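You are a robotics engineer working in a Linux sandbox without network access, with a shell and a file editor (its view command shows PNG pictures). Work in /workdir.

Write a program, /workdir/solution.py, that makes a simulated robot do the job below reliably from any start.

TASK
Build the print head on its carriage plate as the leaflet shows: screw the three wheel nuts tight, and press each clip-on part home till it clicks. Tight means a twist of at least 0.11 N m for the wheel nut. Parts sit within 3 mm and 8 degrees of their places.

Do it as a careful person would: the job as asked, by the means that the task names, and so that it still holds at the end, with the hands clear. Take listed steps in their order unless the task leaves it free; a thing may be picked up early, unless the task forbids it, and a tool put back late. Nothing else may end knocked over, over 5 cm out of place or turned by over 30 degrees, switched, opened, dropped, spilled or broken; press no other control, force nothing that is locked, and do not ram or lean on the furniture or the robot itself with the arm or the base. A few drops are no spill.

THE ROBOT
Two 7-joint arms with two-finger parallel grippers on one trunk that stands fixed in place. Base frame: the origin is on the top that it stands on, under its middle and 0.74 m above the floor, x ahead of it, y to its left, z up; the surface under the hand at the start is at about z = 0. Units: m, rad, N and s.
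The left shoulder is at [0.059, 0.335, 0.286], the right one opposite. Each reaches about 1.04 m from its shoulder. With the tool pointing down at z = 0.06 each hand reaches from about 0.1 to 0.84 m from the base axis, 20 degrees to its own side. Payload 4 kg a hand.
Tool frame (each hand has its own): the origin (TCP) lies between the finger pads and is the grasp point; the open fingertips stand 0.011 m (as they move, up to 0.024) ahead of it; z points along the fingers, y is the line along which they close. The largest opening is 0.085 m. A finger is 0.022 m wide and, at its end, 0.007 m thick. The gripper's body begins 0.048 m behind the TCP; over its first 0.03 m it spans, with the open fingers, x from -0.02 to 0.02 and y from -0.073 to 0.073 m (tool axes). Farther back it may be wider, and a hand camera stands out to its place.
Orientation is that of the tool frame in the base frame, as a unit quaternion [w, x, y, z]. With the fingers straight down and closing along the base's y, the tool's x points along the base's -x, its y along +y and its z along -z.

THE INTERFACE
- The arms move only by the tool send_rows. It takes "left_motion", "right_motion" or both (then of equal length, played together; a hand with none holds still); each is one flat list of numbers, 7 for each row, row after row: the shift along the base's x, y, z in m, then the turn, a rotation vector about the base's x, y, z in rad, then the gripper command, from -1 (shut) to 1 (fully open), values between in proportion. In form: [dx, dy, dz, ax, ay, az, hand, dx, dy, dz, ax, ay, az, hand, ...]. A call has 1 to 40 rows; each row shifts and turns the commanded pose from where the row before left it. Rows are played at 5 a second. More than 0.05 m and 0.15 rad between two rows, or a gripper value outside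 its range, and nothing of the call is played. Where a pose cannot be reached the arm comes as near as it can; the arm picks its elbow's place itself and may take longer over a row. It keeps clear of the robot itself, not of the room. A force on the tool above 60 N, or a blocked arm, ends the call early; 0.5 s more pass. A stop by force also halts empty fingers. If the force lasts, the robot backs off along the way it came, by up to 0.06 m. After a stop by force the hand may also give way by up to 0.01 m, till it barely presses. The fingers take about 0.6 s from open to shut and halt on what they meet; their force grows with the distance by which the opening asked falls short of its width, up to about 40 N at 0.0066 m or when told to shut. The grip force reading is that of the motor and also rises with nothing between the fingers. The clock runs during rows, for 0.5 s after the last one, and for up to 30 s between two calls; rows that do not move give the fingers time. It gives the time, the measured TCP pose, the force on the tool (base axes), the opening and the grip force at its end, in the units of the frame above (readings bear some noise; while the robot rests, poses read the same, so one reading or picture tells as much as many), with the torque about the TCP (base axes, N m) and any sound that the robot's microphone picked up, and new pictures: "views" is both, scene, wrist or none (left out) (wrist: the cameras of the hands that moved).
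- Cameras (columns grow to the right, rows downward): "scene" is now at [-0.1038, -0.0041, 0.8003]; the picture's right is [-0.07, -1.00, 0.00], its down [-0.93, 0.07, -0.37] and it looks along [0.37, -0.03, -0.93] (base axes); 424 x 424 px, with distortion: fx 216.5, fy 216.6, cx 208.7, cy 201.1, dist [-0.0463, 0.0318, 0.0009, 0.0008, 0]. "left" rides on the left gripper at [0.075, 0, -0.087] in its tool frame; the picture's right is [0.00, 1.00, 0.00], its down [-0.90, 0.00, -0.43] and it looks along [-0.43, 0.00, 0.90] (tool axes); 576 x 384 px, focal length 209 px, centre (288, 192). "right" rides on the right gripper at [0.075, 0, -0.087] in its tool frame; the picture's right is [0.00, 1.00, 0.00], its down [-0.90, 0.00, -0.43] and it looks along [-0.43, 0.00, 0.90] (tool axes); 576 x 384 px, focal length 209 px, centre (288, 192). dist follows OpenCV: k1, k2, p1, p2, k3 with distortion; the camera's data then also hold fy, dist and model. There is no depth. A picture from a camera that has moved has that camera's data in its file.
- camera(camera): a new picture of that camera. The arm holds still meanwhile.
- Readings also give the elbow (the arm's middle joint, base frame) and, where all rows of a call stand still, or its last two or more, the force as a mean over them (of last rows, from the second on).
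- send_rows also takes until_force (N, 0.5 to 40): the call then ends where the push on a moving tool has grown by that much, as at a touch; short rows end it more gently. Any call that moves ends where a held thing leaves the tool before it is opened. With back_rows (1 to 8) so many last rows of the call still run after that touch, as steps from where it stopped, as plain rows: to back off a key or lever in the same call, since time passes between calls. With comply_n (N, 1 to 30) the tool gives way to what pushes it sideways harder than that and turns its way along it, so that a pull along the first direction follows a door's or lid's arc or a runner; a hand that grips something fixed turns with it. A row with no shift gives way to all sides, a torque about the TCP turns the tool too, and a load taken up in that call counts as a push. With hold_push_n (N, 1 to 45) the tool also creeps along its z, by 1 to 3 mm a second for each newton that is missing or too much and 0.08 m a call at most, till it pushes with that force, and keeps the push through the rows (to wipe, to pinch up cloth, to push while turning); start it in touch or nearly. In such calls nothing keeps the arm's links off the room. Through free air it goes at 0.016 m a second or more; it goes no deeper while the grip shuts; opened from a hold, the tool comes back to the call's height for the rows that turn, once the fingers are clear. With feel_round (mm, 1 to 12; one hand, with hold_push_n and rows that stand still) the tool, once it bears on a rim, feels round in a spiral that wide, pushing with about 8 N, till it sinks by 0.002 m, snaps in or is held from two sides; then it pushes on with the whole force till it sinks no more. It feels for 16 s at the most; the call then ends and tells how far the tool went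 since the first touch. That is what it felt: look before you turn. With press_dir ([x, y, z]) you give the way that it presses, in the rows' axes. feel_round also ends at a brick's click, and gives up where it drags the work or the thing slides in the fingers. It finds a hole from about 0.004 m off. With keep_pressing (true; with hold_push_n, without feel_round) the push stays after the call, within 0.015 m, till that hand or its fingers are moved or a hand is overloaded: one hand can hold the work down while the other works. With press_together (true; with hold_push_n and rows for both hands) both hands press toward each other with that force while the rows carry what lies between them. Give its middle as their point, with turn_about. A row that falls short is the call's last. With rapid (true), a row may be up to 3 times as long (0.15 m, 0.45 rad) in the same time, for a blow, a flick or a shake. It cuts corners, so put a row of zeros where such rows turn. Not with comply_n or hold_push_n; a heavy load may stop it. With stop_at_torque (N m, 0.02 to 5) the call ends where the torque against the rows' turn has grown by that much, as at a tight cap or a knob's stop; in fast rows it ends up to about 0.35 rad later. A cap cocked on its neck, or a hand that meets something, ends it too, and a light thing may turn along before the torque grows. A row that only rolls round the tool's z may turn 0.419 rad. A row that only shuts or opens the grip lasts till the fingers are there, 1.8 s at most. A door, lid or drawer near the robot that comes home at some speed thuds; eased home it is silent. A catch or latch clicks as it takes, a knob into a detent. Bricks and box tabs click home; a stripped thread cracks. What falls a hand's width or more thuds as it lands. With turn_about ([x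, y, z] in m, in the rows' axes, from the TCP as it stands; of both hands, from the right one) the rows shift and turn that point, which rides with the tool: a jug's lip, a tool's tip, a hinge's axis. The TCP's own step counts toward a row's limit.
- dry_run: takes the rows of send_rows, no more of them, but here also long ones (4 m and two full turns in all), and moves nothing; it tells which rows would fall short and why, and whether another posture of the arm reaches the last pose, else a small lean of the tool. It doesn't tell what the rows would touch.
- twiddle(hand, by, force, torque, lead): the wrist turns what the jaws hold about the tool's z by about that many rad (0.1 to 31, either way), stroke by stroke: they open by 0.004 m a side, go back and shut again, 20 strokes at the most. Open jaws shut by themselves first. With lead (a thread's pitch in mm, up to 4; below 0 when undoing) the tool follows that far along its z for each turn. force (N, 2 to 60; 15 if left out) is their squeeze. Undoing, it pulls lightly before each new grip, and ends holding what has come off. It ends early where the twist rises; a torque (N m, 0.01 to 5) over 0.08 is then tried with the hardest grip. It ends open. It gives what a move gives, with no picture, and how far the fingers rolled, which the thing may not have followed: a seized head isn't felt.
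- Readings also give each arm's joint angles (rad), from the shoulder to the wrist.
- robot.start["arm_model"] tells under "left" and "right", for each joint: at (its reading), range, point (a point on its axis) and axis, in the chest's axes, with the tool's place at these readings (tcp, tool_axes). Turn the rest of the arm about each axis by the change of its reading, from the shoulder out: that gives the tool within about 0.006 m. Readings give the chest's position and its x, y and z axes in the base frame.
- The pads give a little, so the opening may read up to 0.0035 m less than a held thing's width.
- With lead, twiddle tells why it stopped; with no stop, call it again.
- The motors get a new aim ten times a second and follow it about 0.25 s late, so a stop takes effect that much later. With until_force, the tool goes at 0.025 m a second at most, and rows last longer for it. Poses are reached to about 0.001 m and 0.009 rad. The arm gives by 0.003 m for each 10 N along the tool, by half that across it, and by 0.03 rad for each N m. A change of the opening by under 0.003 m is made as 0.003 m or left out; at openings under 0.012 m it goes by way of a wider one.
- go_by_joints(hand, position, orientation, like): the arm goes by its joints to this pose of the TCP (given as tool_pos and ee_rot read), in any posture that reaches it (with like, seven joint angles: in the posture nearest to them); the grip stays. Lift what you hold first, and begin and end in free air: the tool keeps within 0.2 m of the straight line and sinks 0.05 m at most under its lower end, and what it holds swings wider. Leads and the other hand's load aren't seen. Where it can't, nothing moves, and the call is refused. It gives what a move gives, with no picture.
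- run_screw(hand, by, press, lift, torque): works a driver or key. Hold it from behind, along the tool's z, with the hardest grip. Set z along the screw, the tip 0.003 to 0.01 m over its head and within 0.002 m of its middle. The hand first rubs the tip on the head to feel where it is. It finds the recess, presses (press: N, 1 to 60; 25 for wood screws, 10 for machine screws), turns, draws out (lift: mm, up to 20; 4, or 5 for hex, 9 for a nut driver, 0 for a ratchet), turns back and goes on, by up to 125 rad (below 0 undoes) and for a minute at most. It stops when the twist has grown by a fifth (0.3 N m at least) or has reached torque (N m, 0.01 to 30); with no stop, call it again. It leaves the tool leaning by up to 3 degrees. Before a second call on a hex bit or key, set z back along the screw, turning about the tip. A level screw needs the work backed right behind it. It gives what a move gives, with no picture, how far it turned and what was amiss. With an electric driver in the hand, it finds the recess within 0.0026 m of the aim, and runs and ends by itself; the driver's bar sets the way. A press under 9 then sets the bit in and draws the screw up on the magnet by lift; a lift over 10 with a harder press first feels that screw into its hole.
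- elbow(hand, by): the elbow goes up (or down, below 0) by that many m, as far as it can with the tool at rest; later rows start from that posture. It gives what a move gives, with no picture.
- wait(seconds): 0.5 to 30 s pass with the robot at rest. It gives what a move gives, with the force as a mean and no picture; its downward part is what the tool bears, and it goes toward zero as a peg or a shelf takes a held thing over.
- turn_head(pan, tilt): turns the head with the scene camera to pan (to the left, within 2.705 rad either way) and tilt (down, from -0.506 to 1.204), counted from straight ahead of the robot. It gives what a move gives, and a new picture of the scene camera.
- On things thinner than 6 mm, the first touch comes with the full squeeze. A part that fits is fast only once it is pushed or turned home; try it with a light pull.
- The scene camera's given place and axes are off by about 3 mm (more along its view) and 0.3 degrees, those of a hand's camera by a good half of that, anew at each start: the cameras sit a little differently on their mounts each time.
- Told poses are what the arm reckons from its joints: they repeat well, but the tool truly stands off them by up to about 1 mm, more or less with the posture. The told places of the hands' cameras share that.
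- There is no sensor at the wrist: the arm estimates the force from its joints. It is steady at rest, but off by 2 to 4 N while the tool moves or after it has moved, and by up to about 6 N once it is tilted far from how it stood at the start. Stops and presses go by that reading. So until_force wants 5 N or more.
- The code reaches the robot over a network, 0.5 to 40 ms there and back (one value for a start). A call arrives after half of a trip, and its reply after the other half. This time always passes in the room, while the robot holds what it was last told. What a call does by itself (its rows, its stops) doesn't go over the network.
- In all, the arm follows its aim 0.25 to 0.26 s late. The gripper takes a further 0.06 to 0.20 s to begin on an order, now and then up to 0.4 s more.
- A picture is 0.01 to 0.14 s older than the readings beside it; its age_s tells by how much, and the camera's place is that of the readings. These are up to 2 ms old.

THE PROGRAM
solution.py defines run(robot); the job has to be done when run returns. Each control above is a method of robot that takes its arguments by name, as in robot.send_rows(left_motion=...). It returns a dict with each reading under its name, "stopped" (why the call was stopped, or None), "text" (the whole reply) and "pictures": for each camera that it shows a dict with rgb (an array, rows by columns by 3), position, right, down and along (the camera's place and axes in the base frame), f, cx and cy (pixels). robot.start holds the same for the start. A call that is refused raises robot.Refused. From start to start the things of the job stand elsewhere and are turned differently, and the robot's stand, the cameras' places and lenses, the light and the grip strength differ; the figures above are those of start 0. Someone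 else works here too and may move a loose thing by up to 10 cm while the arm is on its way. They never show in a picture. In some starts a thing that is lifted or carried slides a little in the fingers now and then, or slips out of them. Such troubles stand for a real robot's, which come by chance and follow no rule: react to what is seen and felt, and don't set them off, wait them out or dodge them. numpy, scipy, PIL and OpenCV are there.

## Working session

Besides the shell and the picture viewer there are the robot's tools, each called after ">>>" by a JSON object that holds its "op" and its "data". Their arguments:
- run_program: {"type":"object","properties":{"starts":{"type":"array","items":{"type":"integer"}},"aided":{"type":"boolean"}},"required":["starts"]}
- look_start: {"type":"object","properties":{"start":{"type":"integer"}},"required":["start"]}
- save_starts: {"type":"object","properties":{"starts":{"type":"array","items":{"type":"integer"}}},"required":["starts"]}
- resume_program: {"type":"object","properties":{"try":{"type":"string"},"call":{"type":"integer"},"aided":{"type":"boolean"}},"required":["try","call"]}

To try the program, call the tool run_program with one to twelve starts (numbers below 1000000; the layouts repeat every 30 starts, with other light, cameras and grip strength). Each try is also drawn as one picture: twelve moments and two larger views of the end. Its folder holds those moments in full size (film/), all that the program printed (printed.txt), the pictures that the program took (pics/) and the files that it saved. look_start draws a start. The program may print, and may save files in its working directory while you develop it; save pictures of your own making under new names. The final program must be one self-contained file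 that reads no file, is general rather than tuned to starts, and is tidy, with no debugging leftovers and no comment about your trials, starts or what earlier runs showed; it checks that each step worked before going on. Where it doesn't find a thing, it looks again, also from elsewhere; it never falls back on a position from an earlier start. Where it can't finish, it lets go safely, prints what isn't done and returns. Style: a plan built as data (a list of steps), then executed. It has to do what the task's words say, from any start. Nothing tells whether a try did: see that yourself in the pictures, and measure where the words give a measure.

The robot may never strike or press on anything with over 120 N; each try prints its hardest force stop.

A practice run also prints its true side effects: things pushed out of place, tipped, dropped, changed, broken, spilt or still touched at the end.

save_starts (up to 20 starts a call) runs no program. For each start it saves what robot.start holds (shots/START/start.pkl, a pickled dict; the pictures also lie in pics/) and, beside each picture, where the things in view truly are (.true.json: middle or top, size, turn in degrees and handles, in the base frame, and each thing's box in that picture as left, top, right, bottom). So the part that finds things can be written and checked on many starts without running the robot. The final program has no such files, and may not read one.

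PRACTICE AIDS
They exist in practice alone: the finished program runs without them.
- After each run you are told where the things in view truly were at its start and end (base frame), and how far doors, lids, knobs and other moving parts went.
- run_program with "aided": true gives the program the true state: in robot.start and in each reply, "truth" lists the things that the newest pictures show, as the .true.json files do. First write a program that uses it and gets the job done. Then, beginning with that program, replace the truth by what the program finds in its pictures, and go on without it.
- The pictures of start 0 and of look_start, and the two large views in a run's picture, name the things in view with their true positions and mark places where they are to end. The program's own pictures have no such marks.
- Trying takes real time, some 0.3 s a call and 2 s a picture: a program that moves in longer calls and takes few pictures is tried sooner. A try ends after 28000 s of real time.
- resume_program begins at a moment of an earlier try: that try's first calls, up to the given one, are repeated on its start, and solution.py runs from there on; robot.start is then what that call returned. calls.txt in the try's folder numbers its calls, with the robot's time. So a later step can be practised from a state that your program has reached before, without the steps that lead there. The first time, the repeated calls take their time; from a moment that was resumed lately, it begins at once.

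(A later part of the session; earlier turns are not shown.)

```bash
cd /workdir && wc -l src/* && cat src/g_job.py
```

```text
  191 src/a_geom.py
  176 src/b_parts.py
  164 src/c_fit.py
  467 src/d_find.py
  243 src/e_arm.py
  238 src/f_grasp.py
  437 src/g_job.py
 1916 total


# ---------------------------------------------------------------- the work

TIGHT = 0.16        # N m, with a margin over the twist that the task asks for
PITCH = 0.8         # mm
# Where a part that won't go in is tried next: mm beside its seat, in the tool's axes.
TRIALS = [(0, 0), (0.8, 0), (-0.8, 0), (0, 1.2), (0, -1.2), (1.6, 0), (-1.6, 0), (2.6, 0), (-2.6, 0)]
SEARCH_ORDER = [SADDLE, GUARD, PROBE, NUT, BLOWER, FAN, CLAMP, HOT_END, SPACER, WHEEL, SHROUD, BELT_GRIP]


class Setback(Exception):
    """An attempt has failed; another may work."""


class Stuck(Exception):
    """The job can't go on."""


def survey_poses(side):
    return [pointing_down(0.34, 0.36 * side, 0.17, np.pi) @ spin(y=-0.35),
            pointing_down(0.42, 0.36 * side, 0.17, np.pi),
            pointing_down(0.42, 0.11 * side, 0.17, np.pi),
            pointing_down(0.24, 0.08 * side, 0.17, np.pi),
            pointing_down(0.16, -0.08 * side, 0.17, np.pi - side * np.pi / 2)]


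class Bench:
    """Knows where the board and the parts are, and looks for them."""

    def __init__(self, robot):
        self.arms = [Arm(robot, "left"), Arm(robot, "right")]
        self.board = None
        self.loose, self.done = [], []
        self.mirages = []               # parts that a close look did not bear out
        self.outdated = False           # whether a hand has met something where nothing was known to be

    def fitted(self, board):
        return [Part(step.kind, seat_of(step, board), 1.0) for step in self.done]

    def solids(self, board):
        return [(part.kind.shape, part.frame) for part in self.fitted(board)]

    def around(self, but=None):
        parts = [part for part in self.loose + self.fitted(self.board) if part is not but]
        return Surroundings(self.board, self.arms, parts)

    def go(self, arm, goal, opening=None):
        """Takes one hand to the goal, with the other out of its way. An empty hand that has no way there sets out
        anew from its parking place."""
        empty = not len(arm.load)
        for other in self.arms:
            if other is not arm or empty and arm.elbow_lean > 1.1:
                other.go_home()
        if arm.travel(goal, opening) == OUT_OF_REACH and empty:
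            arm.go_home()
            arm.travel(goal, opening)

    def views_from(self, arm, poses):
        views = []
        for tool in poses:
            self.go(arm, tool, WIDEST)
            views.append(arm.look())
        return views

    def survey(self, twist):
        """Pictures of the whole table, with the hands twisted by that angle."""
        views = []
        for arm in self.arms:
            poses = [arm.freed(tool @ spin(z=twist)) for tool in survey_poses(arm.sign)]
            own = self.views_from(arm, [tool for tool in poses if arm.chain.solve(tool) is not None])
            arm.table_colour = table_colour(own) if arm.table_colour is None else arm.table_colour
            views += own
        return views

    def look_around(self, arm, part, distance):
        return self.views_from(arm, viewpoints(arm, part.frame, part.place, distance, self.around()))

    def set_up(self):
        """Finds the board, the plate as each arm sees it, and the parts."""
        for arm in self.arms:
            arm.swing_home()
        views = []
        for twist in (0, 0.7, -0.7):
            views += self.survey(twist)
            board = find_board(views)
            if board is not None:
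                break
        else:
            raise Stuck("the board is nowhere to be seen")
        board, self.loose, self.mirages = calibrate(views, board, self.solids(board)), [], []
        for arm in reversed(self.arms):
            arm.board = board
            close = self.views_from(arm, [pointing_down(*board[:2, 3], height, np.pi - arm.sign * yaw)
                                          for height, yaw in ((0.12, 2.1), (0.1, 0.6), (0.12, -0.9))])
            arm.board = self.board = calibrate(close, board, self.solids(board))
            if agreement(close, PLATE, arm.board, self.solids(board))[0] < 0.35:
                raise Stuck("the plate can't be made out")
            views += close
        for kind in SEARCH_ORDER:
            self.note(views, kind)

    def take_stock(self):
        """Forgets the loose parts that new pictures don't show in their places, and looks for them."""
        views, self.outdated = self.survey(0), False
        self.loose = [part for part in self.loose if part.fallen or not nearest(views, part.kind, part.frame)
                      or measured(views, part.kind, part.frame, self.board).score > SURE / 2]
        for kind in SEARCH_ORDER:
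            self.note(views, kind)

    def missing(self, kind):
        return sum(step.kind is kind for step in PLAN[len(self.done):]) - sum(part.kind is kind for part in self.loose)

    def obstacles(self, board, but=None):
        loose = [(part.kind.shape, part.frame) for part in self.loose if part is not but]
        return [(PLATE, board)] + self.solids(board) + loose

    def note(self, views, kind, fallen=False, least=SURE):
        """Adds the missing parts of that kind which the pictures show. Fallen ones may lie on other things."""
        mirages = [part for part in self.mirages if part.kind is kind]
        if self.missing(kind) > 0:
            known = self.loose + self.fitted(self.board) + mirages
            found = search(views, kind, self.board, known, self.missing(kind), least)
            self.loose += [replace(part, fallen=fallen) for part in found]
        if self.missing(kind) > 0 and fallen and len(views) > 1:
            part = search_propped(views, kind, self.board, self.obstacles(self.board))
            self.loose += [part] if part and not any(part.overlaps(other) for other in mirages) else []

    def look_for(self, kind, arm=None, last=None):
        """Looks for missing parts: where the arm last had one, and then all over the table. If none shows plainly,
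        a faint likeness is noted for a close look."""
        rounds = [lambda: [arm.look()], lambda: self.look_around(arm, last, 0.13)] if arm else []
        rounds += [partial(self.survey, 0), self.plate_views, partial(self.survey, 0.7), partial(self.survey, -0.7)]
        views = []
        for more in rounds:
            views += more()
            self.note(views, kind, True)
            if self.missing(kind) <= 0:
                return
        self.note(views, kind, True, SURE / 2)
        if self.missing(kind) > 0:
            self.mirages.clear()
            self.note(views, kind, True)

    def plate_views(self):
        arm = max(self.arms, key=lambda arm: arm.sign * self.board[1, 3])
        return self.views_from(arm, viewpoints(arm, self.board, self.board[:3, 3], 0.13, self.around()))

    def is_plain(self, part):
        """Whether one picture is enough to tell how the part lies."""
        heights = ground(self.board, apply(part.frame, part.kind.shape.cloud))
        return part.frame[2, 2] > 0.999 and np.ptp(heights) < MM and not part.kind.twins and not part.fallen

    def examine(self, part, arm, thorough):
        """The part as new pictures show it: the one from where the hand is and, in doubt, some from its sides."""
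        kind, solids = part.kind, self.obstacles(arm.board, part)
        others = [other for other in self.loose + self.fitted(arm.board) if other is not part]
        views = [] if thorough else [arm.look()]
        seen = confirmed(views, part, arm.board, others, solids, SURE + 0.12)
        if thorough or seen.score > SURE / 2 and not (seen.score > SURE and self.is_plain(seen)):
            views += self.look_around(arm, part, 0.075)
            if not views:
                return part
            seen = confirmed(views, part, arm.board, others, solids, 1.0)
        self.loose.remove(part)
        if seen.score < 0.8 * SURE:
            self.mirages.append(part)
            self.look_for(kind, arm, part)
            raise Setback(f"the {kind.name} is not where it was")
        for index, other in enumerate(self.loose):
            if norm(other.place - seen.place) < 0.08 and not other.fallen:
                fresh = measured(views, other.kind, other.frame, arm.board)
                self.loose[index] = fresh if fresh.score > max(SURE, 0.8 * other.score) else other
        self.loose.append(seen)
        return seen


class Fitter(Bench):
    """Takes the parts and fits them."""

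    def __init__(self, robot):
        super().__init__(robot)
        self.failures = []              # arms and tool poses with which the present step has gone wrong
        self.detour = 0                 # the cost of setting a part down on the way; it grows each time
        self.held = None

    def carry_out(self, step):
        self.failures, self.detour, trouble = [], 5, None
        for _ in range(14):
            try:
                grasp = self.take(self.choose(step))
                if grasp.direct and self.mount(grasp, step):
                    self.done.append(step)
                    return
                self.detour += 3
                self.set_down()
            except Setback as setback:
                trouble = setback
        raise Stuck(trouble or f"the {step.kind.name} won't go onto its seat")

    def choose(self, step):
        """A grasp, planned on fresh pictures: of a part that has fallen onto the plate, of one for the step, or else
        of one that is in its way."""
        if self.outdated:
            self.take_stock()
        if self.missing(step.kind) > 0:
            self.look_for(step.kind)
        parts = [part for part in self.loose if part.kind is step.kind]
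        if not parts:
            raise Stuck(f"no {step.kind.name} is to be found")
        grasp, part = self.fresh_grasp(list(filter(self.is_on_plate, self.loose)) or parts, step)
        if not grasp:
            near = [other for other in self.loose if other is not part and norm(other.place - part.place) < 0.07]
            grasp = near and self.fresh_grasp(near, step)[0]
        if not grasp:
            raise Setback(f"the fingers can't get at the {part.kind.name}")
        return grasp

    def is_on_plate(self, part):
        return on_plate(self.board, apply(part.frame, part.kind.shape.cloud))

    def plan_grasp(self, part, step):
        seat = seat_of(step, self.board) if part.kind is step.kind and not self.is_on_plate(part) else None
        return best_grasp(part, seat, self.around(part), self.failures, self.detour)

    def fresh_grasp(self, parts, step):
        """Goes to the handiest of the parts and examines it; gives its grasp, if there is one, and the part."""
        plans = [(self.plan_grasp(part, step), part) for part in parts]
        grasp, part = min(plans, key=lambda plan: plan[0].cost if plan[0] else np.inf)
        arm = grasp.arm if grasp else max(self.arms, key=lambda arm: arm.sign * part.place[1])
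        thorough = not grasp or not self.is_plain(part) or bool(self.failures)
        if not thorough:
            self.go(arm, arm.freed(grasp.tool), WIDEST)
        part = self.examine(part, arm, thorough)
        return self.plan_grasp(part, step), part

    def give_up(self, grasp, reason):
        """Opens the fingers and draws back from a grasp that has gone wrong."""
        self.failures.append((grasp.arm, grasp.tool))
        grasp.arm.grip(grasp.opening)
        grasp.arm.rise()
        raise Setback(reason)

    def take(self, grasp):
        """Closes the fingers on the part and lifts it; the grasp then tells where it sits in them."""
        arm, part, kind = grasp.arm, grasp.part, grasp.part.kind
        above = arm.freed(grasp.tool)
        self.go(arm, above, grasp.opening)
        if not arm.is_at(above, 6 * MM) or not arm.lower(grasp.tool):
            self.outdated = True
            self.give_up(grasp, f"the hand is stopped short of the {kind.name}")
        view, others = arm.look(), [(BOARD, shift(z=-MM) @ arm.board)] + self.solids(arm.board)
        frame = fit([view], kind.shape, part.frame, spread((2, 2, 0.1), (0.1, 0.1, 4 if kind.turns else 0.1)),
                    others=others, level=True)
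        plain = view.shows(apply(frame, kind.shape.cloud), others).mean() > 0.6 and not self.failures
        there = likeness(view, kind, frame, 2)[0] > SURE / 2 or agreement([view], kind.shape, frame, others)[0] > 0.4
        if plain and not there:
            self.give_up(grasp, f"the {kind.name} is not between the fingers")
        arm.grip(0)
        if abs(arm.opening - grasp.handle.width) > 3.5 * MM:
            self.give_up(grasp, f"the fingers have not closed squarely on the {kind.name}")
        moved = apply(frame, kind.shape.middle) - part.place + grasp.tool[:3, 3] - arm.tool[:3, 3]
        grasp.hold = pose(moved @ arm.tool[:3, :3] * (1, 0, 1)) @ grasp.hold
        if grasp.direct:
            grasp.hold = self.hold_in(arm.look(), grasp)
        self.loose.remove(part)
        self.lift(grasp)
        return grasp

    def lift(self, grasp):
        self.held, grasp.arm.load = grasp, apply(grasp.hold, grasp.part.kind.shape.corners)
        grasp.arm.rise()
        self.check_hold()

    def hold_in(self, view, grasp):
        """The held part's frame in the tool's, as the picture shows it."""
        frame = fit([view], grasp.part.kind.shape, view.tool @ grasp.hold, spread((1.5, 1.5, 0.05), 0.05))
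        return inverse(view.tool) @ frame

    def check_hold(self):
        """If the part has left the fingers, looks for it."""
        grasp = self.held
        arm, kind = grasp.arm, grasp.part.kind
        if arm.opening < grasp.handle.width - 4 * MM or "left the tool" in (arm.reply["stopped"] or ""):
            last = Part(kind, laid_level(kind.shape, arm.tool @ grasp.hold, self.board), 0.0)
            self.release()
            arm.travel(arm.freed(arm.aim), WIDEST)
            self.look_for(kind, arm, last)
            raise Setback(f"the {kind.name} has slipped out of the fingers")

    def release(self):
        grasp, self.held = self.held, None
        grasp.arm.load = np.zeros((0, 3))
        grasp.arm.grip(grasp.opening)

    def carry(self, goal):
        """Tells whether the hand has come to the goal with its part."""
        self.go(self.held.arm, goal)
        self.check_hold()
        return self.held.arm.is_at(goal, 0.01, 0.1)

    def set_down(self):
        """Puts the held part on a free spot, or else back where it was."""
        grasp = self.held
        arm, kind = grasp.arm, grasp.part.kind
        for goal in (landing(grasp, self.around()), grasp.tool):
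            if goal is not None and (self.carry(arm.freed(goal)) or goal is grasp.tool):
                arm.lower(goal)
                self.check_hold()
                if arm.is_at(goal, 8 * MM, 0.1):
                    break
                self.outdated = True
        self.loose.append(Part(kind, laid_level(kind.shape, arm.tool @ grasp.hold, self.board), SURE))
        self.release()
        arm.rise()

    def line_up(self, grasp, step):
        """Brings the part over its seat and measures both in one picture. Gives the seat, or None if the arm
        can't get there or the part has slid in the fingers."""
        arm, shape = grasp.arm, step.kind.shape
        if not self.carry(shift(z=MM * (step.hover + 3)) @ seat_of(step, arm.board) @ inverse(grasp.hold)):
            return None
        view = arm.look()
        hold = self.hold_in(view, grasp)
        if abs(hold[0, 3] - grasp.hold[0, 3]) > 1.3 * MM:
            return None
        arm.middles.append(apply(hold, grasp.handle.point)[1])
        grasp.hold = shift(y=(np.median(arm.middles) - arm.middles[-1]) / 2) @ hold
        others = self.solids(arm.board) + [(shape, view.tool @ hold)]
        board = fit([view], PLATE, arm.board, spread((1, 1, 0.01), (0.01, 0.01, 0.1)), (2.5, 2, 1.5), others)
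        if agreement([view], PLATE, board, others)[0] < 0.35:
            self.set_down()
            self.set_up()
            raise Setback("the plate is not where it was")
        return seat_of(step, board)

    def mount(self, grasp, step):
        """Fits the held part and tells whether it did; if not, it holds it again."""
        arm, seat = grasp.arm, self.line_up(grasp, step)
        if seat is None:
            return False
        clicks, goal = arm.clicks, seat @ inverse(grasp.hold)

        def height():
            return (arm.tool[2, 3] - goal[2, 3]) / MM

        def goes_in(aside):
            arm.follow([shift(z=MM * step.hover) @ goal @ shift(*MM * np.array(aside))])
            arm.touch(MM * (step.hover + 4))
            if step.action == "clip" and arm.clicks == clicks:
                arm.press(25, 1)
            self.check_hold()
            return arm.clicks > clicks or height() < step.entry

        if any(goes_in(aside) for aside in TRIALS):
            left, left_at = height(), arm.aim
            self.release()
            if step.action == "screw":
                home = self.tighten(grasp, seat, left)
            elif step.action == "clip":
                if arm.clicks == clicks:
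                    self.touch_top(grasp, seat, left)
                    arm.press(54, 5)
                home = arm.clicks > clicks
            else:
                home = (left < 1.2 or self.touch_top(grasp, seat, left) < 1.5) and self.shows_on(seat, step.kind, arm)
            arm.rise()
            if home:
                return True
            arm.travel(arm.freed(left_at), grasp.opening)
            arm.lower(left_at)
            arm.grip(0)
        self.failures.append((arm, grasp.tool))
        self.lift(grasp)
        return False

    def touch_top(self, grasp, seat, height):
        """Sets both fingertips on the part, which stands about so many mm over its seat; tells how many it is."""
        arm, cloud, width = grasp.arm, grasp.part.kind.shape.cloud, grasp.handle.width
        opening, top = max(7 * MM, width - 14 * MM), cloud[norm(cloud[:, :2]) < width / 2 + MM, 2].max()
        goal = seat @ pose(top * UP, grasp.hold[:3, :3].T) @ shift(z=-fingertip(opening))
        above = shift(z=MM * (max(height, 2) + 6)) @ goal
        arm.follow([shift(z=above[2, 3] - arm.aim[2, 3]) @ arm.aim, above], pace=0.01)
        arm.grip(opening)
        arm.touch(arm.tool[2, 3] - goal[2, 3] + 5 * MM)
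        return (arm.tool[2, 3] - goal[2, 3]) / MM

    def tighten(self, grasp, seat, height):
        """Runs the nut down its stud, from so many mm over its seat, with the hand set square on it before each try.
        It is tight once a new try can't turn it any more. Tells whether it is tight and down; if not, it is undone."""
        arm, tight = grasp.arm, False
        goal = seat @ inverse(shift(x=-grasp.hold[0, 3]) @ grasp.hold)
        for _ in range(7):
            arm.follow([shift(z=MM * height) @ goal @ spin(z=twist_between(goal, arm.aim)[5])])
            stopped = arm.call("twiddle", hand=arm.side, by=31, force=15, torque=TIGHT, lead=PITCH)
            rolled_by = arm.reply.get("fingers rolled", 0)
            height = max(0, height - PITCH * rolled_by / (2 * np.pi))
            tight = "torque" in (stopped or "") and rolled_by < 1
            arm.grip(grasp.opening)
            if tight:
                break
        height = self.touch_top(grasp, seat, height)
        if tight and -4 < height < 1.8:
            return True
        arm.rise()
        arm.travel(shift(z=MM * height) @ goal, grasp.opening)
        for _ in range(3):
            if arm.call("twiddle", hand=arm.side, by=-31, force=15, lead=-PITCH):
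                break
        arm.grip(grasp.opening)
        return False

    def shows_on(self, seat, kind, arm):
        """Whether a picture from above shows the part on its seat."""
        arm.rise()
        return likeness(arm.look(), kind, seat, 2)[0] > SURE / 2

    def clear_away(self):
        """Sets down what is still held and takes the hands away."""
        if self.held:
            with suppress(Setback):
                self.set_down()
        for arm in self.arms:
            arm.go_home()


def run(robot):
    fitter = Fitter(robot)
    try:
        fitter.set_up()
        for step in PLAN:
            fitter.carry_out(step)
    except (Stuck, robot.Refused) as reason:
        print(f"Stopped: {reason}.")
    fitter.clear_away()
    undone = [f"{step.action} the {step.kind.name}" for step in PLAN[len(fitter.done):]]
    print("Not done: " + ", ".join(undone) + "." if undone else "The print head is built.")
```

```bash
cd /workdir && cat src/d_find.py
```

```text
# ---------------------------------------------------------------- finding things by their paints and outlines

ANY_HUE = (-99, 399)
# Ranges of hue (degrees), saturation and brightness (1 is the table's).
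PAINTS = {"red": (-16, 17, 0.34, 2, 0.2, 9), "orange": (17, 35, 0.53, 2, 0.45, 9), "yellow": (37, 60, 0.52, 2, 0.5, 9),
          "green": (65, 135, 0.3, 2, 0.15, 9), "teal": (125, 193, 0.22, 2, 0.2, 9),
          "blue": (194, 235, 0.22, 2, 0.25, 9), "purple": (255, 340, 0.25, 2, 0.05, 9),
          "wood": (20, 62, 0.15, 0.6, 0.7, 9), "white": (*ANY_HUE, -1, 0.27, 0.7, 9),
          "metal": (*ANY_HUE, -1, 0.33, 0.4, 9), "grey": (*ANY_HUE, -1, 0.2, 0.72, 1.5),
          "shade": (*ANY_HUE, -1, 0.55, -1, 0.75), "black": (*ANY_HUE, -1, 2, -1, 0.68),
          "soot": (*ANY_HUE, -1, 2, -1, 0.42)}
SIDE_PAINTS = {"grey": "shade"}                                     # how upright faces look, where that differs
BORDER_PAINTS = {"black": "soot", "grey": None, "white": None}      # what must not go on past a part's outline
PATCH_COLOURS = np.float32([(0, 0, 0), (1, 1, 0), (1, 0, 1), (0, 1, 1), (1, 0, 0), (0, 1, 0), (0, 0, 1), (1, 1, 1)] * 2)


def table_colour(views):
    pixels = np.concatenate([view.image[:220:4, ::4].reshape(-1, 3) for view in views])
    top = pixels.max(1)
    return np.median(pixels[(top - pixels.min(1) < 0.22 * top) & (top > 50) & (top < 235)], axis=0)


def edge_field(image):
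    """Strength and direction of an image's edges, as vectors at the double angle."""
    across, down = (cv2.Sobel(image, cv2.CV_32F, *order, scale=1 / 8) for order in ((1, 0), (0, 1)))
    total = np.ones((1, 3), np.float32)
    return cv2.merge([cv2.transform(across * across - down * down, total), cv2.transform(2 * across * down, total)])


def fill(image, pixels, value):
    cv2.fillConvexPoly(image, cv2.convexHull(np.round(16 * pixels).astype(np.int32)), value, shift=4)


class Layers:
    """What the search reads from a picture: where it is clear of the hand, its edges and its paints."""

    def __init__(self, view):
        self.paints = {}
        self.hsv = cv2.cvtColor(view.image / view.arm.table_colour, cv2.COLOR_RGB2HSV)
        self.clear = np.pad(np.ones(view.size[::-1] - 4, np.float32), 2)
        for solid, frame in view.blinds:
            for piece in solid.pieces:
                corners = apply(frame, piece.corners)
                if apply(inverse(view.camera), corners)[:, 2].min() > 0.005:
                    fill(self.clear, view.project(corners), 0)
        self.clear = cv2.erode(self.clear, np.ones((3, 3)))
        edges = edge_field(np.log(view.image + 40))
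        self.edges = cv2.split(edges * (self.clear / (norm(edges) + 0.055 ** 2))[..., None])

    def paint(self, name):
        if name not in self.paints:
            ranges, share = np.reshape(PAINTS[name], (3, 2)).tolist(), self.clear
            hue, *others = cv2.split(self.hsv)
            hue = hue - 360 * (hue > 340 + ranges[0][1]).astype(np.float32) if name == "red" else hue
            for values, (low, high), softness in zip([hue, *others], ranges, (6, 0.12, 0.2)):
                share = share * np.clip(np.minimum(values - low, high - values) / softness + 0.5, 0, 1)
            self.paints[name] = share
        return self.paints[name]


def patches(view, shape, frame):
    """The shape as the view would show it, from far to near: pixels around each patch, its paint, if it is lit."""
    eye, up, found = apply(inverse(frame), view.camera[:3, 3]), frame[2, :3], []
    for hull, paint in sorted(zip(shape.hulls, shape.paints), key=lambda pair: -norm(pair[0].points.mean(0) - eye)):
        pixels = view.project(apply(frame, hull.points))
        lit = (hull.equations[:, :3] @ up > 0.8) & (hull.equations @ np.r_[eye, 1] > 0)
        found.append((pixels, SIDE_PAINTS.get(paint, paint), False))
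        if lit.any() and np.ptp(hull.equations[lit, :3], axis=0).max() < 0.1:
            found.append((pixels[hull.simplices[lit].ravel()], paint, True))
    return found + [(view.project(apply(frame, mark.line)), mark.paint, True) for mark in shape.marks
                    if mark.paint and mark.normal @ (eye - mark.line[0]) > 0]


def likeness(view, kind, frame, reach=1):
    """How well the picture shows the part there, give or take so many pixels: a score up to 1, the part's
    clear area in pixels, and the best shift."""
    layers, drawn = view.layers, patches(view, kind.shape, frame)
    pixels = np.vstack([patch[0] for patch in drawn])
    corner, size = np.floor(pixels.min(0)) - 4, np.ceil(np.ptp(pixels, axis=0)).astype(int) + 10
    if size.max() > 250 or (corner + size < 0).any() or (corner > view.size).any():
        return 0.0, 0.0, np.zeros(2)

    def window(layer, margin):
        return cv2.getRectSubPix(layer, tuple((size + 2 * margin).tolist()), tuple(corner + (size - 1) / 2))

    def mean_over(layer, weights):
        return cv2.matchTemplate(window(layer, reach), weights, cv2.TM_CCORR) / (np.abs(weights).sum() + 1e-6)

    looks, stencil = list(dict.fromkeys(patch[1:] for patch in drawn)), np.zeros(size[::-1], np.uint8)
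    for patch in drawn:
        fill(stencil, patch[0] - corner, looks.index(patch[1:]) + 1)
    clear = window(layers.clear, 0)
    area = float(clear[stencil > 0].sum())
    if area < 0.45 * np.count_nonzero(stencil):
        return 0.0, 0.0, np.zeros(2)

    logs, weights = 0, 0
    for paint in {paint for paint, _ in looks} - {"any", "hollow"}:
        mask = clear * np.array([False] + [paint == other for other, _ in looks])[stencil]
        logs = logs + np.sqrt(mask.sum()) * np.log(0.1 + 0.9 * mean_over(layers.paint(paint), mask).clip(0))
        weights += np.sqrt(mask.sum())
    score = np.exp(logs / (weights + 1e-6))
    if border := BORDER_PAINTS.get(kind.paint, kind.paint):
        near, far = (cv2.dilate(stencil, np.ones((width, width))) > 0 for width in (3, 9))
        score *= 1 - 0.8 * mean_over(layers.paint(border), clear * (far & ~near))
    lines = edge_field(cv2.GaussianBlur(PATCH_COLOURS[stencil], (0, 0), 0.6)) * clear[..., None]
    score *= np.clip(sum(mean_over(layers.edges[k], lines[..., k].copy()) * np.abs(lines[..., k]).sum() for k in (0, 1))
                     / (norm(lines).sum() + 1e-6), 0, 1)
    _, best, _, where = cv2.minMaxLoc(score)
    return best, area, np.array(where) - reach


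def hollow_evidence(view, mark, frame, by_rim):
    """From 1, if a hollow shows where the mark has it, to -1, if that face is plain; 0 if it is out of sight.

    A hollow is dark or, if light falls into it, at least has a sharp rim at both ends."""
    middle = mark.line[:-1].mean(0)
    rim, way = (mark.line[1:] + mark.line[:-1]) / 2 - middle, apply(inverse(frame), view.camera[:3, 3]) - middle
    outer, facing = rim + 1.4 * MM * unit(rim), unit(way) @ mark.normal
    if facing < 0.28 or norm(way) > 0.35 or not view.shows(apply(frame, middle + outer)).all():
        return 0.0

    def light(lines):
        return np.log(view.sample(view.project(apply(frame, middle + np.array(lines)))).max(2) + 5)

    evidence = (np.percentile(light([outer]), 35) - np.percentile(light([0.4 * rim]), 60)) / 0.15 - 1
    if by_rim:
        end = rim[np.abs(unit(rim) @ way).argmin()]
        line = end + MM * np.arange(-2, 1.1, 0.5)[:, None] * unit(end)
        aside = 1.2 * MM * np.cross(mark.normal, unit(end))
        profiles = sum(light([line + k * aside, k * aside - line]) for k in (-1, 0, 1)) / 3
        steps = np.abs(profiles[:, 2:] - profiles[:, :-2]).max(1) + 1e-3
        evidence = max(evidence, np.log(steps / 0.055).mean() / 0.6)
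    return min(1, 2 * facing) * np.clip(evidence, -1, 1)


def grille_evidence(view, frame):
    """Above 0, up to 1, if the guard's bright bars show at the height where the frame has them."""
    rings = GRILLE[int(apply(inverse(frame), view.camera[:3, 3])[2] < 0)]
    gaps, bars = np.log(view.sample(view.project(apply(frame, rings))) + 20).reshape(2, 2, -1).mean((0, 2))
    return np.clip((bars - gaps) / 0.25, -1, 1)


def score_of(views, kind, frame):
    """How well the pictures together show the part there."""
    scores, areas, _ = zip(*(likeness(view, kind, frame) for view in views))
    return np.average(scores, weights=np.add(areas, 1e-6))


def level_grid(step):
    """Points on the table top, as far as the arms reach."""
    x, y = np.meshgrid(np.arange(0, 0.62, step), np.arange(-0.6, 0.6, step), indexing="ij")
    return np.dstack([x, y, np.full_like(x, PLATE_TOP)])


def find_board(views):
    """The rough frame of the wooden board with the pale plate on it, or None."""
    step = 4 * MM
    grid = level_grid(step)
    wood, seen = 0, 0
    for view in views:
        pixels, weight = view.project(grid), norm(grid - view.camera[:3, 3]) ** -3
        wood = wood + weight * view.sample(pixels, view.layers.paint("wood"))
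        seen = seen + weight * view.sample(pixels, view.layers.clear)
    wood = np.pad((2 * wood - seen) / (seen + 1), 60).astype(np.float32)
    offsets = step * np.dstack([*np.mgrid[-102:103, -102:103], np.zeros((205, 205))])
    found = []
    for yaw in np.radians(np.arange(0, 360, 3)):
        gaps = BOARD.gaps(offsets.reshape(-1, 3) @ turn(yaw * UP) - 4 * MM * UP)
        pattern = np.select([gaps[:, -1] < MM, gaps[:, 0] < MM, gaps[:, 0] < 20 * MM], [-3, 1, -2]).astype(np.float32)
        _, best, _, (column, row) = cv2.minMaxLoc(cv2.matchTemplate(wood, pattern.reshape(205, 205), cv2.TM_CCORR))
        found.append((best / np.abs(pattern).sum(), yaw, grid[0, 0] + step * np.array([row + 42, column + 42, 0])))
    score, yaw, place = max(found, key=lambda entry: entry[0])
    return pose(place) @ spin(z=yaw) if score > 0.5 else None


def ground(board, points):
    """The height of the board, or else of the table, under each point."""
    local, height = apply(inverse(board), points), np.zeros(len(points))
    for piece in BOARD.pieces:
        low, high = piece.corners.min(0) + 0.8 * MM, piece.corners.max(0) - 0.8 * MM * (1 - UP)
        over = ((local[:, :2] > low[:2]) & (local[:, :2] < high[:2])).all(1)
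        height[over] = np.maximum(height[over], PLATE_TOP + high[2])
    return height


def on_plate(board, points):
    """Whether any of the points is over the plate or its jig."""
    return BOARD.gaps(apply(inverse(board), points) * (1, 1, 0) - 2 * MM * UP)[:, -1].min() < MM


def behind_leaflet(board, points):
    """How far each point lies behind the leaflet's face."""
    local = apply(inverse(board), points)
    return (local[..., 1] - LEAFLET_FOOT - LEAFLET_LEAN * points[..., 2]) / np.hypot(1, LEAFLET_LEAN)


def rests(kind):
    """Turns that lay a part on each of its different sides, the upright one first."""
    sides = [(0, 0), (0, 1)] + [(2, 0)] * (not kind.two_sided) + [(1, 0)] * (kind.turns in (1, 2))
    return [spin(x * np.pi / 2, y * np.pi / 2) for x, y in sides + [(-1, 0), (0, -1)] * (kind.turns == 1)]


def laid_level(shape, frame, board):
    """The frame in its nearest way of lying, on the ground that most of the shape lies over."""
    upward = frame[:3, :3] @ shape.ups[(shape.ups @ frame[2, :3]).argmax()]
    righting = turn(unit(np.cross(upward, UP)) * np.arccos(min(1, upward[2])))
    frame = turned_about(frame, apply(frame, shape.middle), righting)
    height = np.percentile(ground(board, apply(frame, shape.cloud[::5])), 40, method="lower")
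    return shift(z=height - apply(frame, shape.corners)[:, 2].min()) @ frame


def settled(shape, frame, board):
    """The frame after the shape has sunk and tipped as far as the ground lets it."""
    points, middle = apply(frame, np.vstack([shape.corners, shape.cloud])), apply(frame, shape.middle)
    rise, x, y = linprog([1, 0, 0], -np.c_[np.ones(len(points)), (points - middle)[:, :2]],
                         points[:, 2] - ground(board, points), bounds=[(None, None), (-0.35, 0.35), (-0.35, 0.35)]).x
    return shift(z=rise) @ turned_about(frame, middle, turn([y, -x, 0]))


@dataclass(eq=False)
class Part:
    kind: Kind
    frame: np.ndarray
    score: float
    fallen: bool = False        # whether it may lie in any way and on anything

    def __post_init__(self):
        if self.kind.two_sided and self.frame[2, 2] < -0.7:
            self.frame = self.frame @ turned_about(np.eye(4), self.kind.shape.middle, turn([np.pi, 0, 0]))

    @property
    def place(self):
        return apply(self.frame, self.kind.shape.middle)

    def overlaps(self, other):
        gap = other.kind.shape.gaps(apply(inverse(other.frame), self.place[None])).min()
        return gap < 4 * MM or norm(self.place - other.place) < 9 * MM


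def nearest(views, kind, frame, solids=()):
    """The views that show most of the part, the nearest first."""
    shape, place = kind.shape, apply(frame, kind.shape.middle)
    return sorted((view for view in views if view.shows(apply(frame, shape.cloud[::9]), solids).mean() > 0.6),
                  key=lambda view: norm(view.camera[:3, 3] - place))[:6]


def judged(views, kind, frame, score, fallen=False):
    """The part in that frame or in a twin of it, whichever its details bear out, with the score adjusted for them
    and for lying the right way up."""
    def evidence(frame):
        hollows = sum(hollow_evidence(view, mark, frame, bool(kind.twins))
                      for view in views for mark in kind.shape.marks if mark.paint == "hollow")
        return hollows + sum(grille_evidence(view, frame) for view in views if kind is GUARD)

    frames = [frame, *(frame @ twin for twin in kind.twins)]
    frame = max(frames, key=lambda frame: evidence(frame) + 0.45 * (frame[2, 2] > 0.7))
    return Part(kind, frame, score * (1 + 0.25 * np.clip(evidence(frame), -1, 1) - 0.1 * (frame[2, 2] < 0.98)), fallen)


def measured(views, kind, frame, board):
    """The part, fitted to the nearest pictures of it: lying level or, if that fits better, tipped."""
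    shape, every = kind.shape, nearest(views, kind, frame)
    views = every[:3]
    if not views:
        return Part(kind, frame, 0.0)
    level = laid_level(shape, frame, board)
    level = fit(views, shape, level, spread((4, 4, 0.1), (0.1, 0.1, 8)), (3, 2, 1.5), level=True)
    options, tipped = [(level, 0.0)], settled(shape, level, board)
    if norm(twist_between(level, tipped) * [1, 1, 1, 0.03, 0.03, 0.03]) > 1.5 * MM:
        options += [(fit(views, shape, start, spread((4, 4, 2), 8), (5, 4, 3, 2, 1.5), level=True), 0.025)
                    for start in (frame, tipped)]
    scored = [(score_of(views, kind, option) - oddness, option) for option, oddness in options]
    score, frame = max(scored, key=lambda entry: entry[0])
    return judged(every, kind, frame, score)


def promise(view, kind, board, grid, paint):
    """How much each point of a level grid looks like the part, by its paint and by edges in several
    directions, and how well the view shows that point."""
    pixels, layers, ahead = view.project(grid), view.layers, behind_leaflet(board, grid) < 0
    width = np.sort(np.ptp(kind.painted, axis=0))[1] / 3 / norm(grid[0, 1] - grid[0, 0])
    clear, paint, edges, across, aslant = (cv2.GaussianBlur(view.sample(pixels, layer) * ahead, (0, 0), width)
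                                           for layer in (layers.clear, paint, np.hypot(*layers.edges), *layers.edges))
    return (np.sqrt(paint) * (edges - np.hypot(across, aslant)),
            clear * np.minimum(1, 0.28 / norm(grid - view.camera[:3, 3])) ** 2)


def seeds(views, kind, board):
    """Spots where the part may lie on the ground, as (view, pixel, point); first those that most pictures agree on."""
    found, total, weights = [], 0, 1e-3
    grid = level_grid(2.5 * MM) + (kind.painted[:, 2].mean() - 4 * MM) * UP
    for view in views:
        strength, weight = promise(view, kind, board, grid, view.layers.paint(kind.paint))
        highest = cv2.dilate(strength, np.ones((7, 7)))
        peaks = np.argwhere((strength >= highest) & (strength > 0.05) & (weight > 0.1))
        found += [(strength[at] * weight[at], at, view, view.project(grid[at])) for at in map(tuple, peaks)]
        total, weights = total + weight * highest, weights + weight
    found.sort(key=lambda seed: -np.sqrt(seed[0]) * total[seed[1]] / weights[seed[1]])
    return [(view, pixel, grid[at]) for _, at, view, pixel in found]


def slope_under(board, point, radius):
    """The turn that lays something this wide along the ground, as where it lies across the board's edge."""
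    offsets = np.vstack([circle(share * radius, 0) for share in (0.3, 0.6, 0.9)])
    heights = ground(board, point + offsets)
    _, x, y = np.linalg.lstsq(np.c_[np.ones(len(offsets)), offsets[:, :2]], heights, rcond=None)[0]
    return np.clip([y, -x, 0], -0.3, 0.3)


def part_at(views, view, pixel, kind, board, enough=1.0):
    """The pose in which the part best explains the spot of paint at that pixel.

    Its other sides are not tried once one of them scores enough."""
    shape, painted, guesses = kind.shape, kind.spot, []
    point = view.on_level(pixel, PLATE_TOP)
    reach = int(np.ceil((4 * MM + 0.4 * shape.radius) * view.focal / norm(point - view.camera[:3, 3])))
    slope = slope_under(board, point, shape.radius)
    for rest in rests(kind):
        rest = laid_level(shape, pose(point) @ rest @ pose(-painted), board)
        turns = kind.turns if abs(rest[2, 2]) > 0.7 else 1
        for tilt in [0 * slope] + [slope] * int(norm(slope) > 0.1 and shape.radius > 20 * MM):
            spot, tries = view.on_level(pixel, apply(rest, painted)[2] + 0.015 * norm(tilt)), []
            for yaw in np.radians(range(0, 360 // turns if turns else 1, 12 if turns > 1 else 15)):
                frame = pose(spot, turn(tilt) @ turn(yaw * UP) @ rest[:3, :3]) @ pose(-painted)
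                score, _, pixels = likeness(view, kind, frame, reach)
                tries.append((score, pose(view.on_level(pixel + pixels, spot[2]) - spot) @ frame))
            guesses += sorted(tries, key=lambda entry: -entry[0])[:3]
        best = max(score for score, _ in guesses)
        if best < 0.12 or best > enough:
            break
    parts = [measured(views, kind, frame, board) for score, frame in guesses if score > max(0.2, 0.8 * best)]
    return max(parts, key=lambda part: part.score, default=None)


SURE = 0.3      # the least score of a part that is really there


def search(views, kind, board, known, wanted, least):
    """Up to so many parts of that kind, with at least that score, which lie beside the plate and are not known yet."""
    tried, parts = [], []
    for view, pixel, point in seeds(views, kind, board):
        sure = [part for part in parts if part.score > SURE + 0.08]
        if len(sure) >= wanted or len(tried) >= 36:
            break
        line = np.array([view.on_level(pixel, height) for height in np.arange(0.003, 0.06, 0.005)])
        if (sum(norm(point - other) < 15 * MM for other in tried) > 1
                or BOARD.gaps(apply(inverse(board), line))[:, -1].min() < 3 * MM
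                or any(part.kind.shape.gaps(apply(inverse(part.frame), line)).min() < MM for part in known + sure)):
            continue
        tried.append(point)
        part = part_at(views, view, pixel, kind, board, SURE + 0.12)
        if part and part.score > least and not any(part.overlaps(other) for other in known):
            ranked = sorted(parts + [part], key=lambda part: -part.score)
            parts = [part for k, part in enumerate(ranked) if not any(part.overlaps(other) for other in ranked[:k])]
    return parts[:wanted]


# ---------------------------------------------------------------- finding a part that has fallen onto other things

def unexplained(view, paint, solids):
    """Where the view has that paint, apart from the known solids that have it."""
    free = np.ones(view.size[::-1], np.uint8)
    for solid, frame in solids:
        for piece in solid.pieces:
            corners = apply(frame, piece.corners)
            if piece.paint == paint and apply(inverse(view.camera), corners)[:, 2].min() > 0.02:
                fill(free, view.project(corners), 0)
    return view.layers.paint(paint) * cv2.erode(free, np.ones((3, 3)))


def spots(views, kind, board, solids):
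    """Points at any height where the pictures agree on something like the part, the likeliest first."""
    paints, found = [unexplained(view, kind.paint, solids) for view in views], []
    for height in np.arange(-8, 52, 6) * MM:
        grid = level_grid(3 * MM) + height * UP
        promises = [promise(view, kind, board, grid, paint) for view, paint in zip(views, paints)]
        strengths, weights = np.moveaxis(promises, 1, 0)
        agreed = (weights * np.sqrt(strengths.clip(0))).sum(0) / (weights.sum(0) + 0.5)
        peaks = (agreed >= cv2.dilate(agreed, np.ones((5, 5)))) & (agreed > 0.15)
        found += zip(agreed[peaks], grid[peaks])
    points = []
    for _, point in sorted(found, key=lambda entry: -entry[0]):
        if all(norm((point - other) * (1, 1, 0.4)) > 15 * MM for other in points):
            points.append(point)
    return points


@lru_cache(maxsize=None)
def tumbles(kind):
    """Turns, 18 degrees apart, that lean the part in every way."""
    turns = []
    for tilt in np.radians(range(0, 91 if kind.two_sided else 181, 18)):
        count = max(1, round(20 * np.sin(tilt) / (kind.turns or 20)))
        yaws = 20 if np.sin(tilt) > 0.1 else 20 // (kind.turns or 20)
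        turns += [spin(z=np.pi * yaw / 10) @ spin(y=tilt) @ spin(z=2 * np.pi * roll / count / (kind.turns or 1))
                  for yaw in range(yaws) for roll in range(count)]
    return turns


def meeting(views, pixels, weights, guess):
    """The point near the guess where the rays through the views' pixels meet."""
    ways = [unit(view.ray(pixel)) for view, pixel in zip(views, pixels)]
    across = [weight * (np.eye(3) - np.outer(way, way)) for way, weight in zip(ways, weights)]
    pull = sum(matrix @ (view.camera[:3, 3] - guess) for matrix, view in zip(across, views))
    return guess + np.linalg.solve(sum(across) + 0.002 * np.eye(3), pull)


def propped(views, kind, frame, board, solids):
    """The part, fitted freely to the pictures. It scores less if nothing bears it, or if it cuts into something."""
    shape, views = kind.shape, nearest(views, kind, frame, solids)[:4]
    if len(views) < 2:
        return Part(kind, frame, 0.0)
    frame = fit(views, shape, frame, spread(5, 12), (6, 5, 4, 3, 2, 1.5, 1.5), solids)
    points = apply(frame, shape.cloud[::3])
    gaps = np.min([solid.gaps(apply(inverse(there), points)).min(1) for solid, there in solids], axis=0)
    buried = np.clip(-np.minimum(gaps, points[:, 2] - ground(board, points)) / MM - 1.5, 0, 1).mean()
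    borne = 1.0 if on_plate(board, points) else 0.92 if gaps.min() < 3 * MM else 0.7
    return judged(views, kind, frame, score_of(views, kind, frame) * (borne - 2 * buried), True)


def propped_at(views, kind, point, board, solids):
    """The pose, leaning any way, in which the part best explains the paint around that point."""
    def paint_at(view):
        pixels = view.project(point + 0.3 * kind.shape.radius * np.array([SIDES]))
        return view.sample(pixels, view.layers.paint(kind.paint)).mean()

    near = [view for view in views if view.shows(point[None])[0]]
    near.sort(key=lambda view: norm(view.camera[:3, 3] - point))
    near = sorted(near[:5], key=lambda view: -paint_at(view))[:4]
    tries = [(pose(point) @ tumble @ pose(-kind.spot), [], []) for tumble in tumbles(kind)]
    for view, keep in zip(near, (300, 100, 50, 30)):
        reach = int(np.ceil((4 * MM + 0.3 * kind.shape.radius) * view.focal / norm(point - view.camera[:3, 3])))
        for frame, scores, pixels in tries:
            score, _, offset = likeness(view, kind, frame, reach)
            scores.append(score)
            pixels.append(view.project(point) + offset)
        tries = sorted(tries, key=lambda entry: -sum(entry[1]))[:keep]
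    parts = [propped(views, kind, pose(meeting(near, pixels, scores, point) - point) @ frame, board, solids)
             for frame, scores, pixels in tries[:16] if len(near) > 1 and np.mean(scores) > 0.1]
    return max(parts, key=lambda part: part.score, default=None)


def search_propped(views, kind, board, solids):
    """The best part of that kind which the pictures show besides the known solids, or None."""
    parts = []
    for point in spots(views, kind, board, solids)[:6]:
        part = propped_at(views, kind, point, board, solids)
        if part and part.score > SURE:
            parts.append(part)
            if part.score > SURE + 0.12:
                break
    return max(parts, key=lambda part: part.score, default=None)


def confirmed(views, part, board, others, solids, enough):
    """The part as the pictures show it near its known pose. Unless it lies plainly on the ground, it may be propped."""
    kind, spot = part.kind, apply(part.frame, part.kind.spot)
    found = [measured(views, kind, part.frame, board)]
    found += [part_at(views, view, view.project(spot), kind, board, enough)
              for view in views if view.shows(spot[None])[0]]
    found = [seen for seen in found if seen and not any(seen.overlaps(other) for other in others)]
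    if len(views) > 1 and (part.fallen or all(seen.score < SURE + 0.1 for seen in found)):
        found += [propped(views, kind, part.frame, board, solids), propped_at(views, kind, spot, board, solids)]
    return max(filter(None, found), key=lambda seen: seen.score, default=Part(kind, part.frame, 0.0))
```

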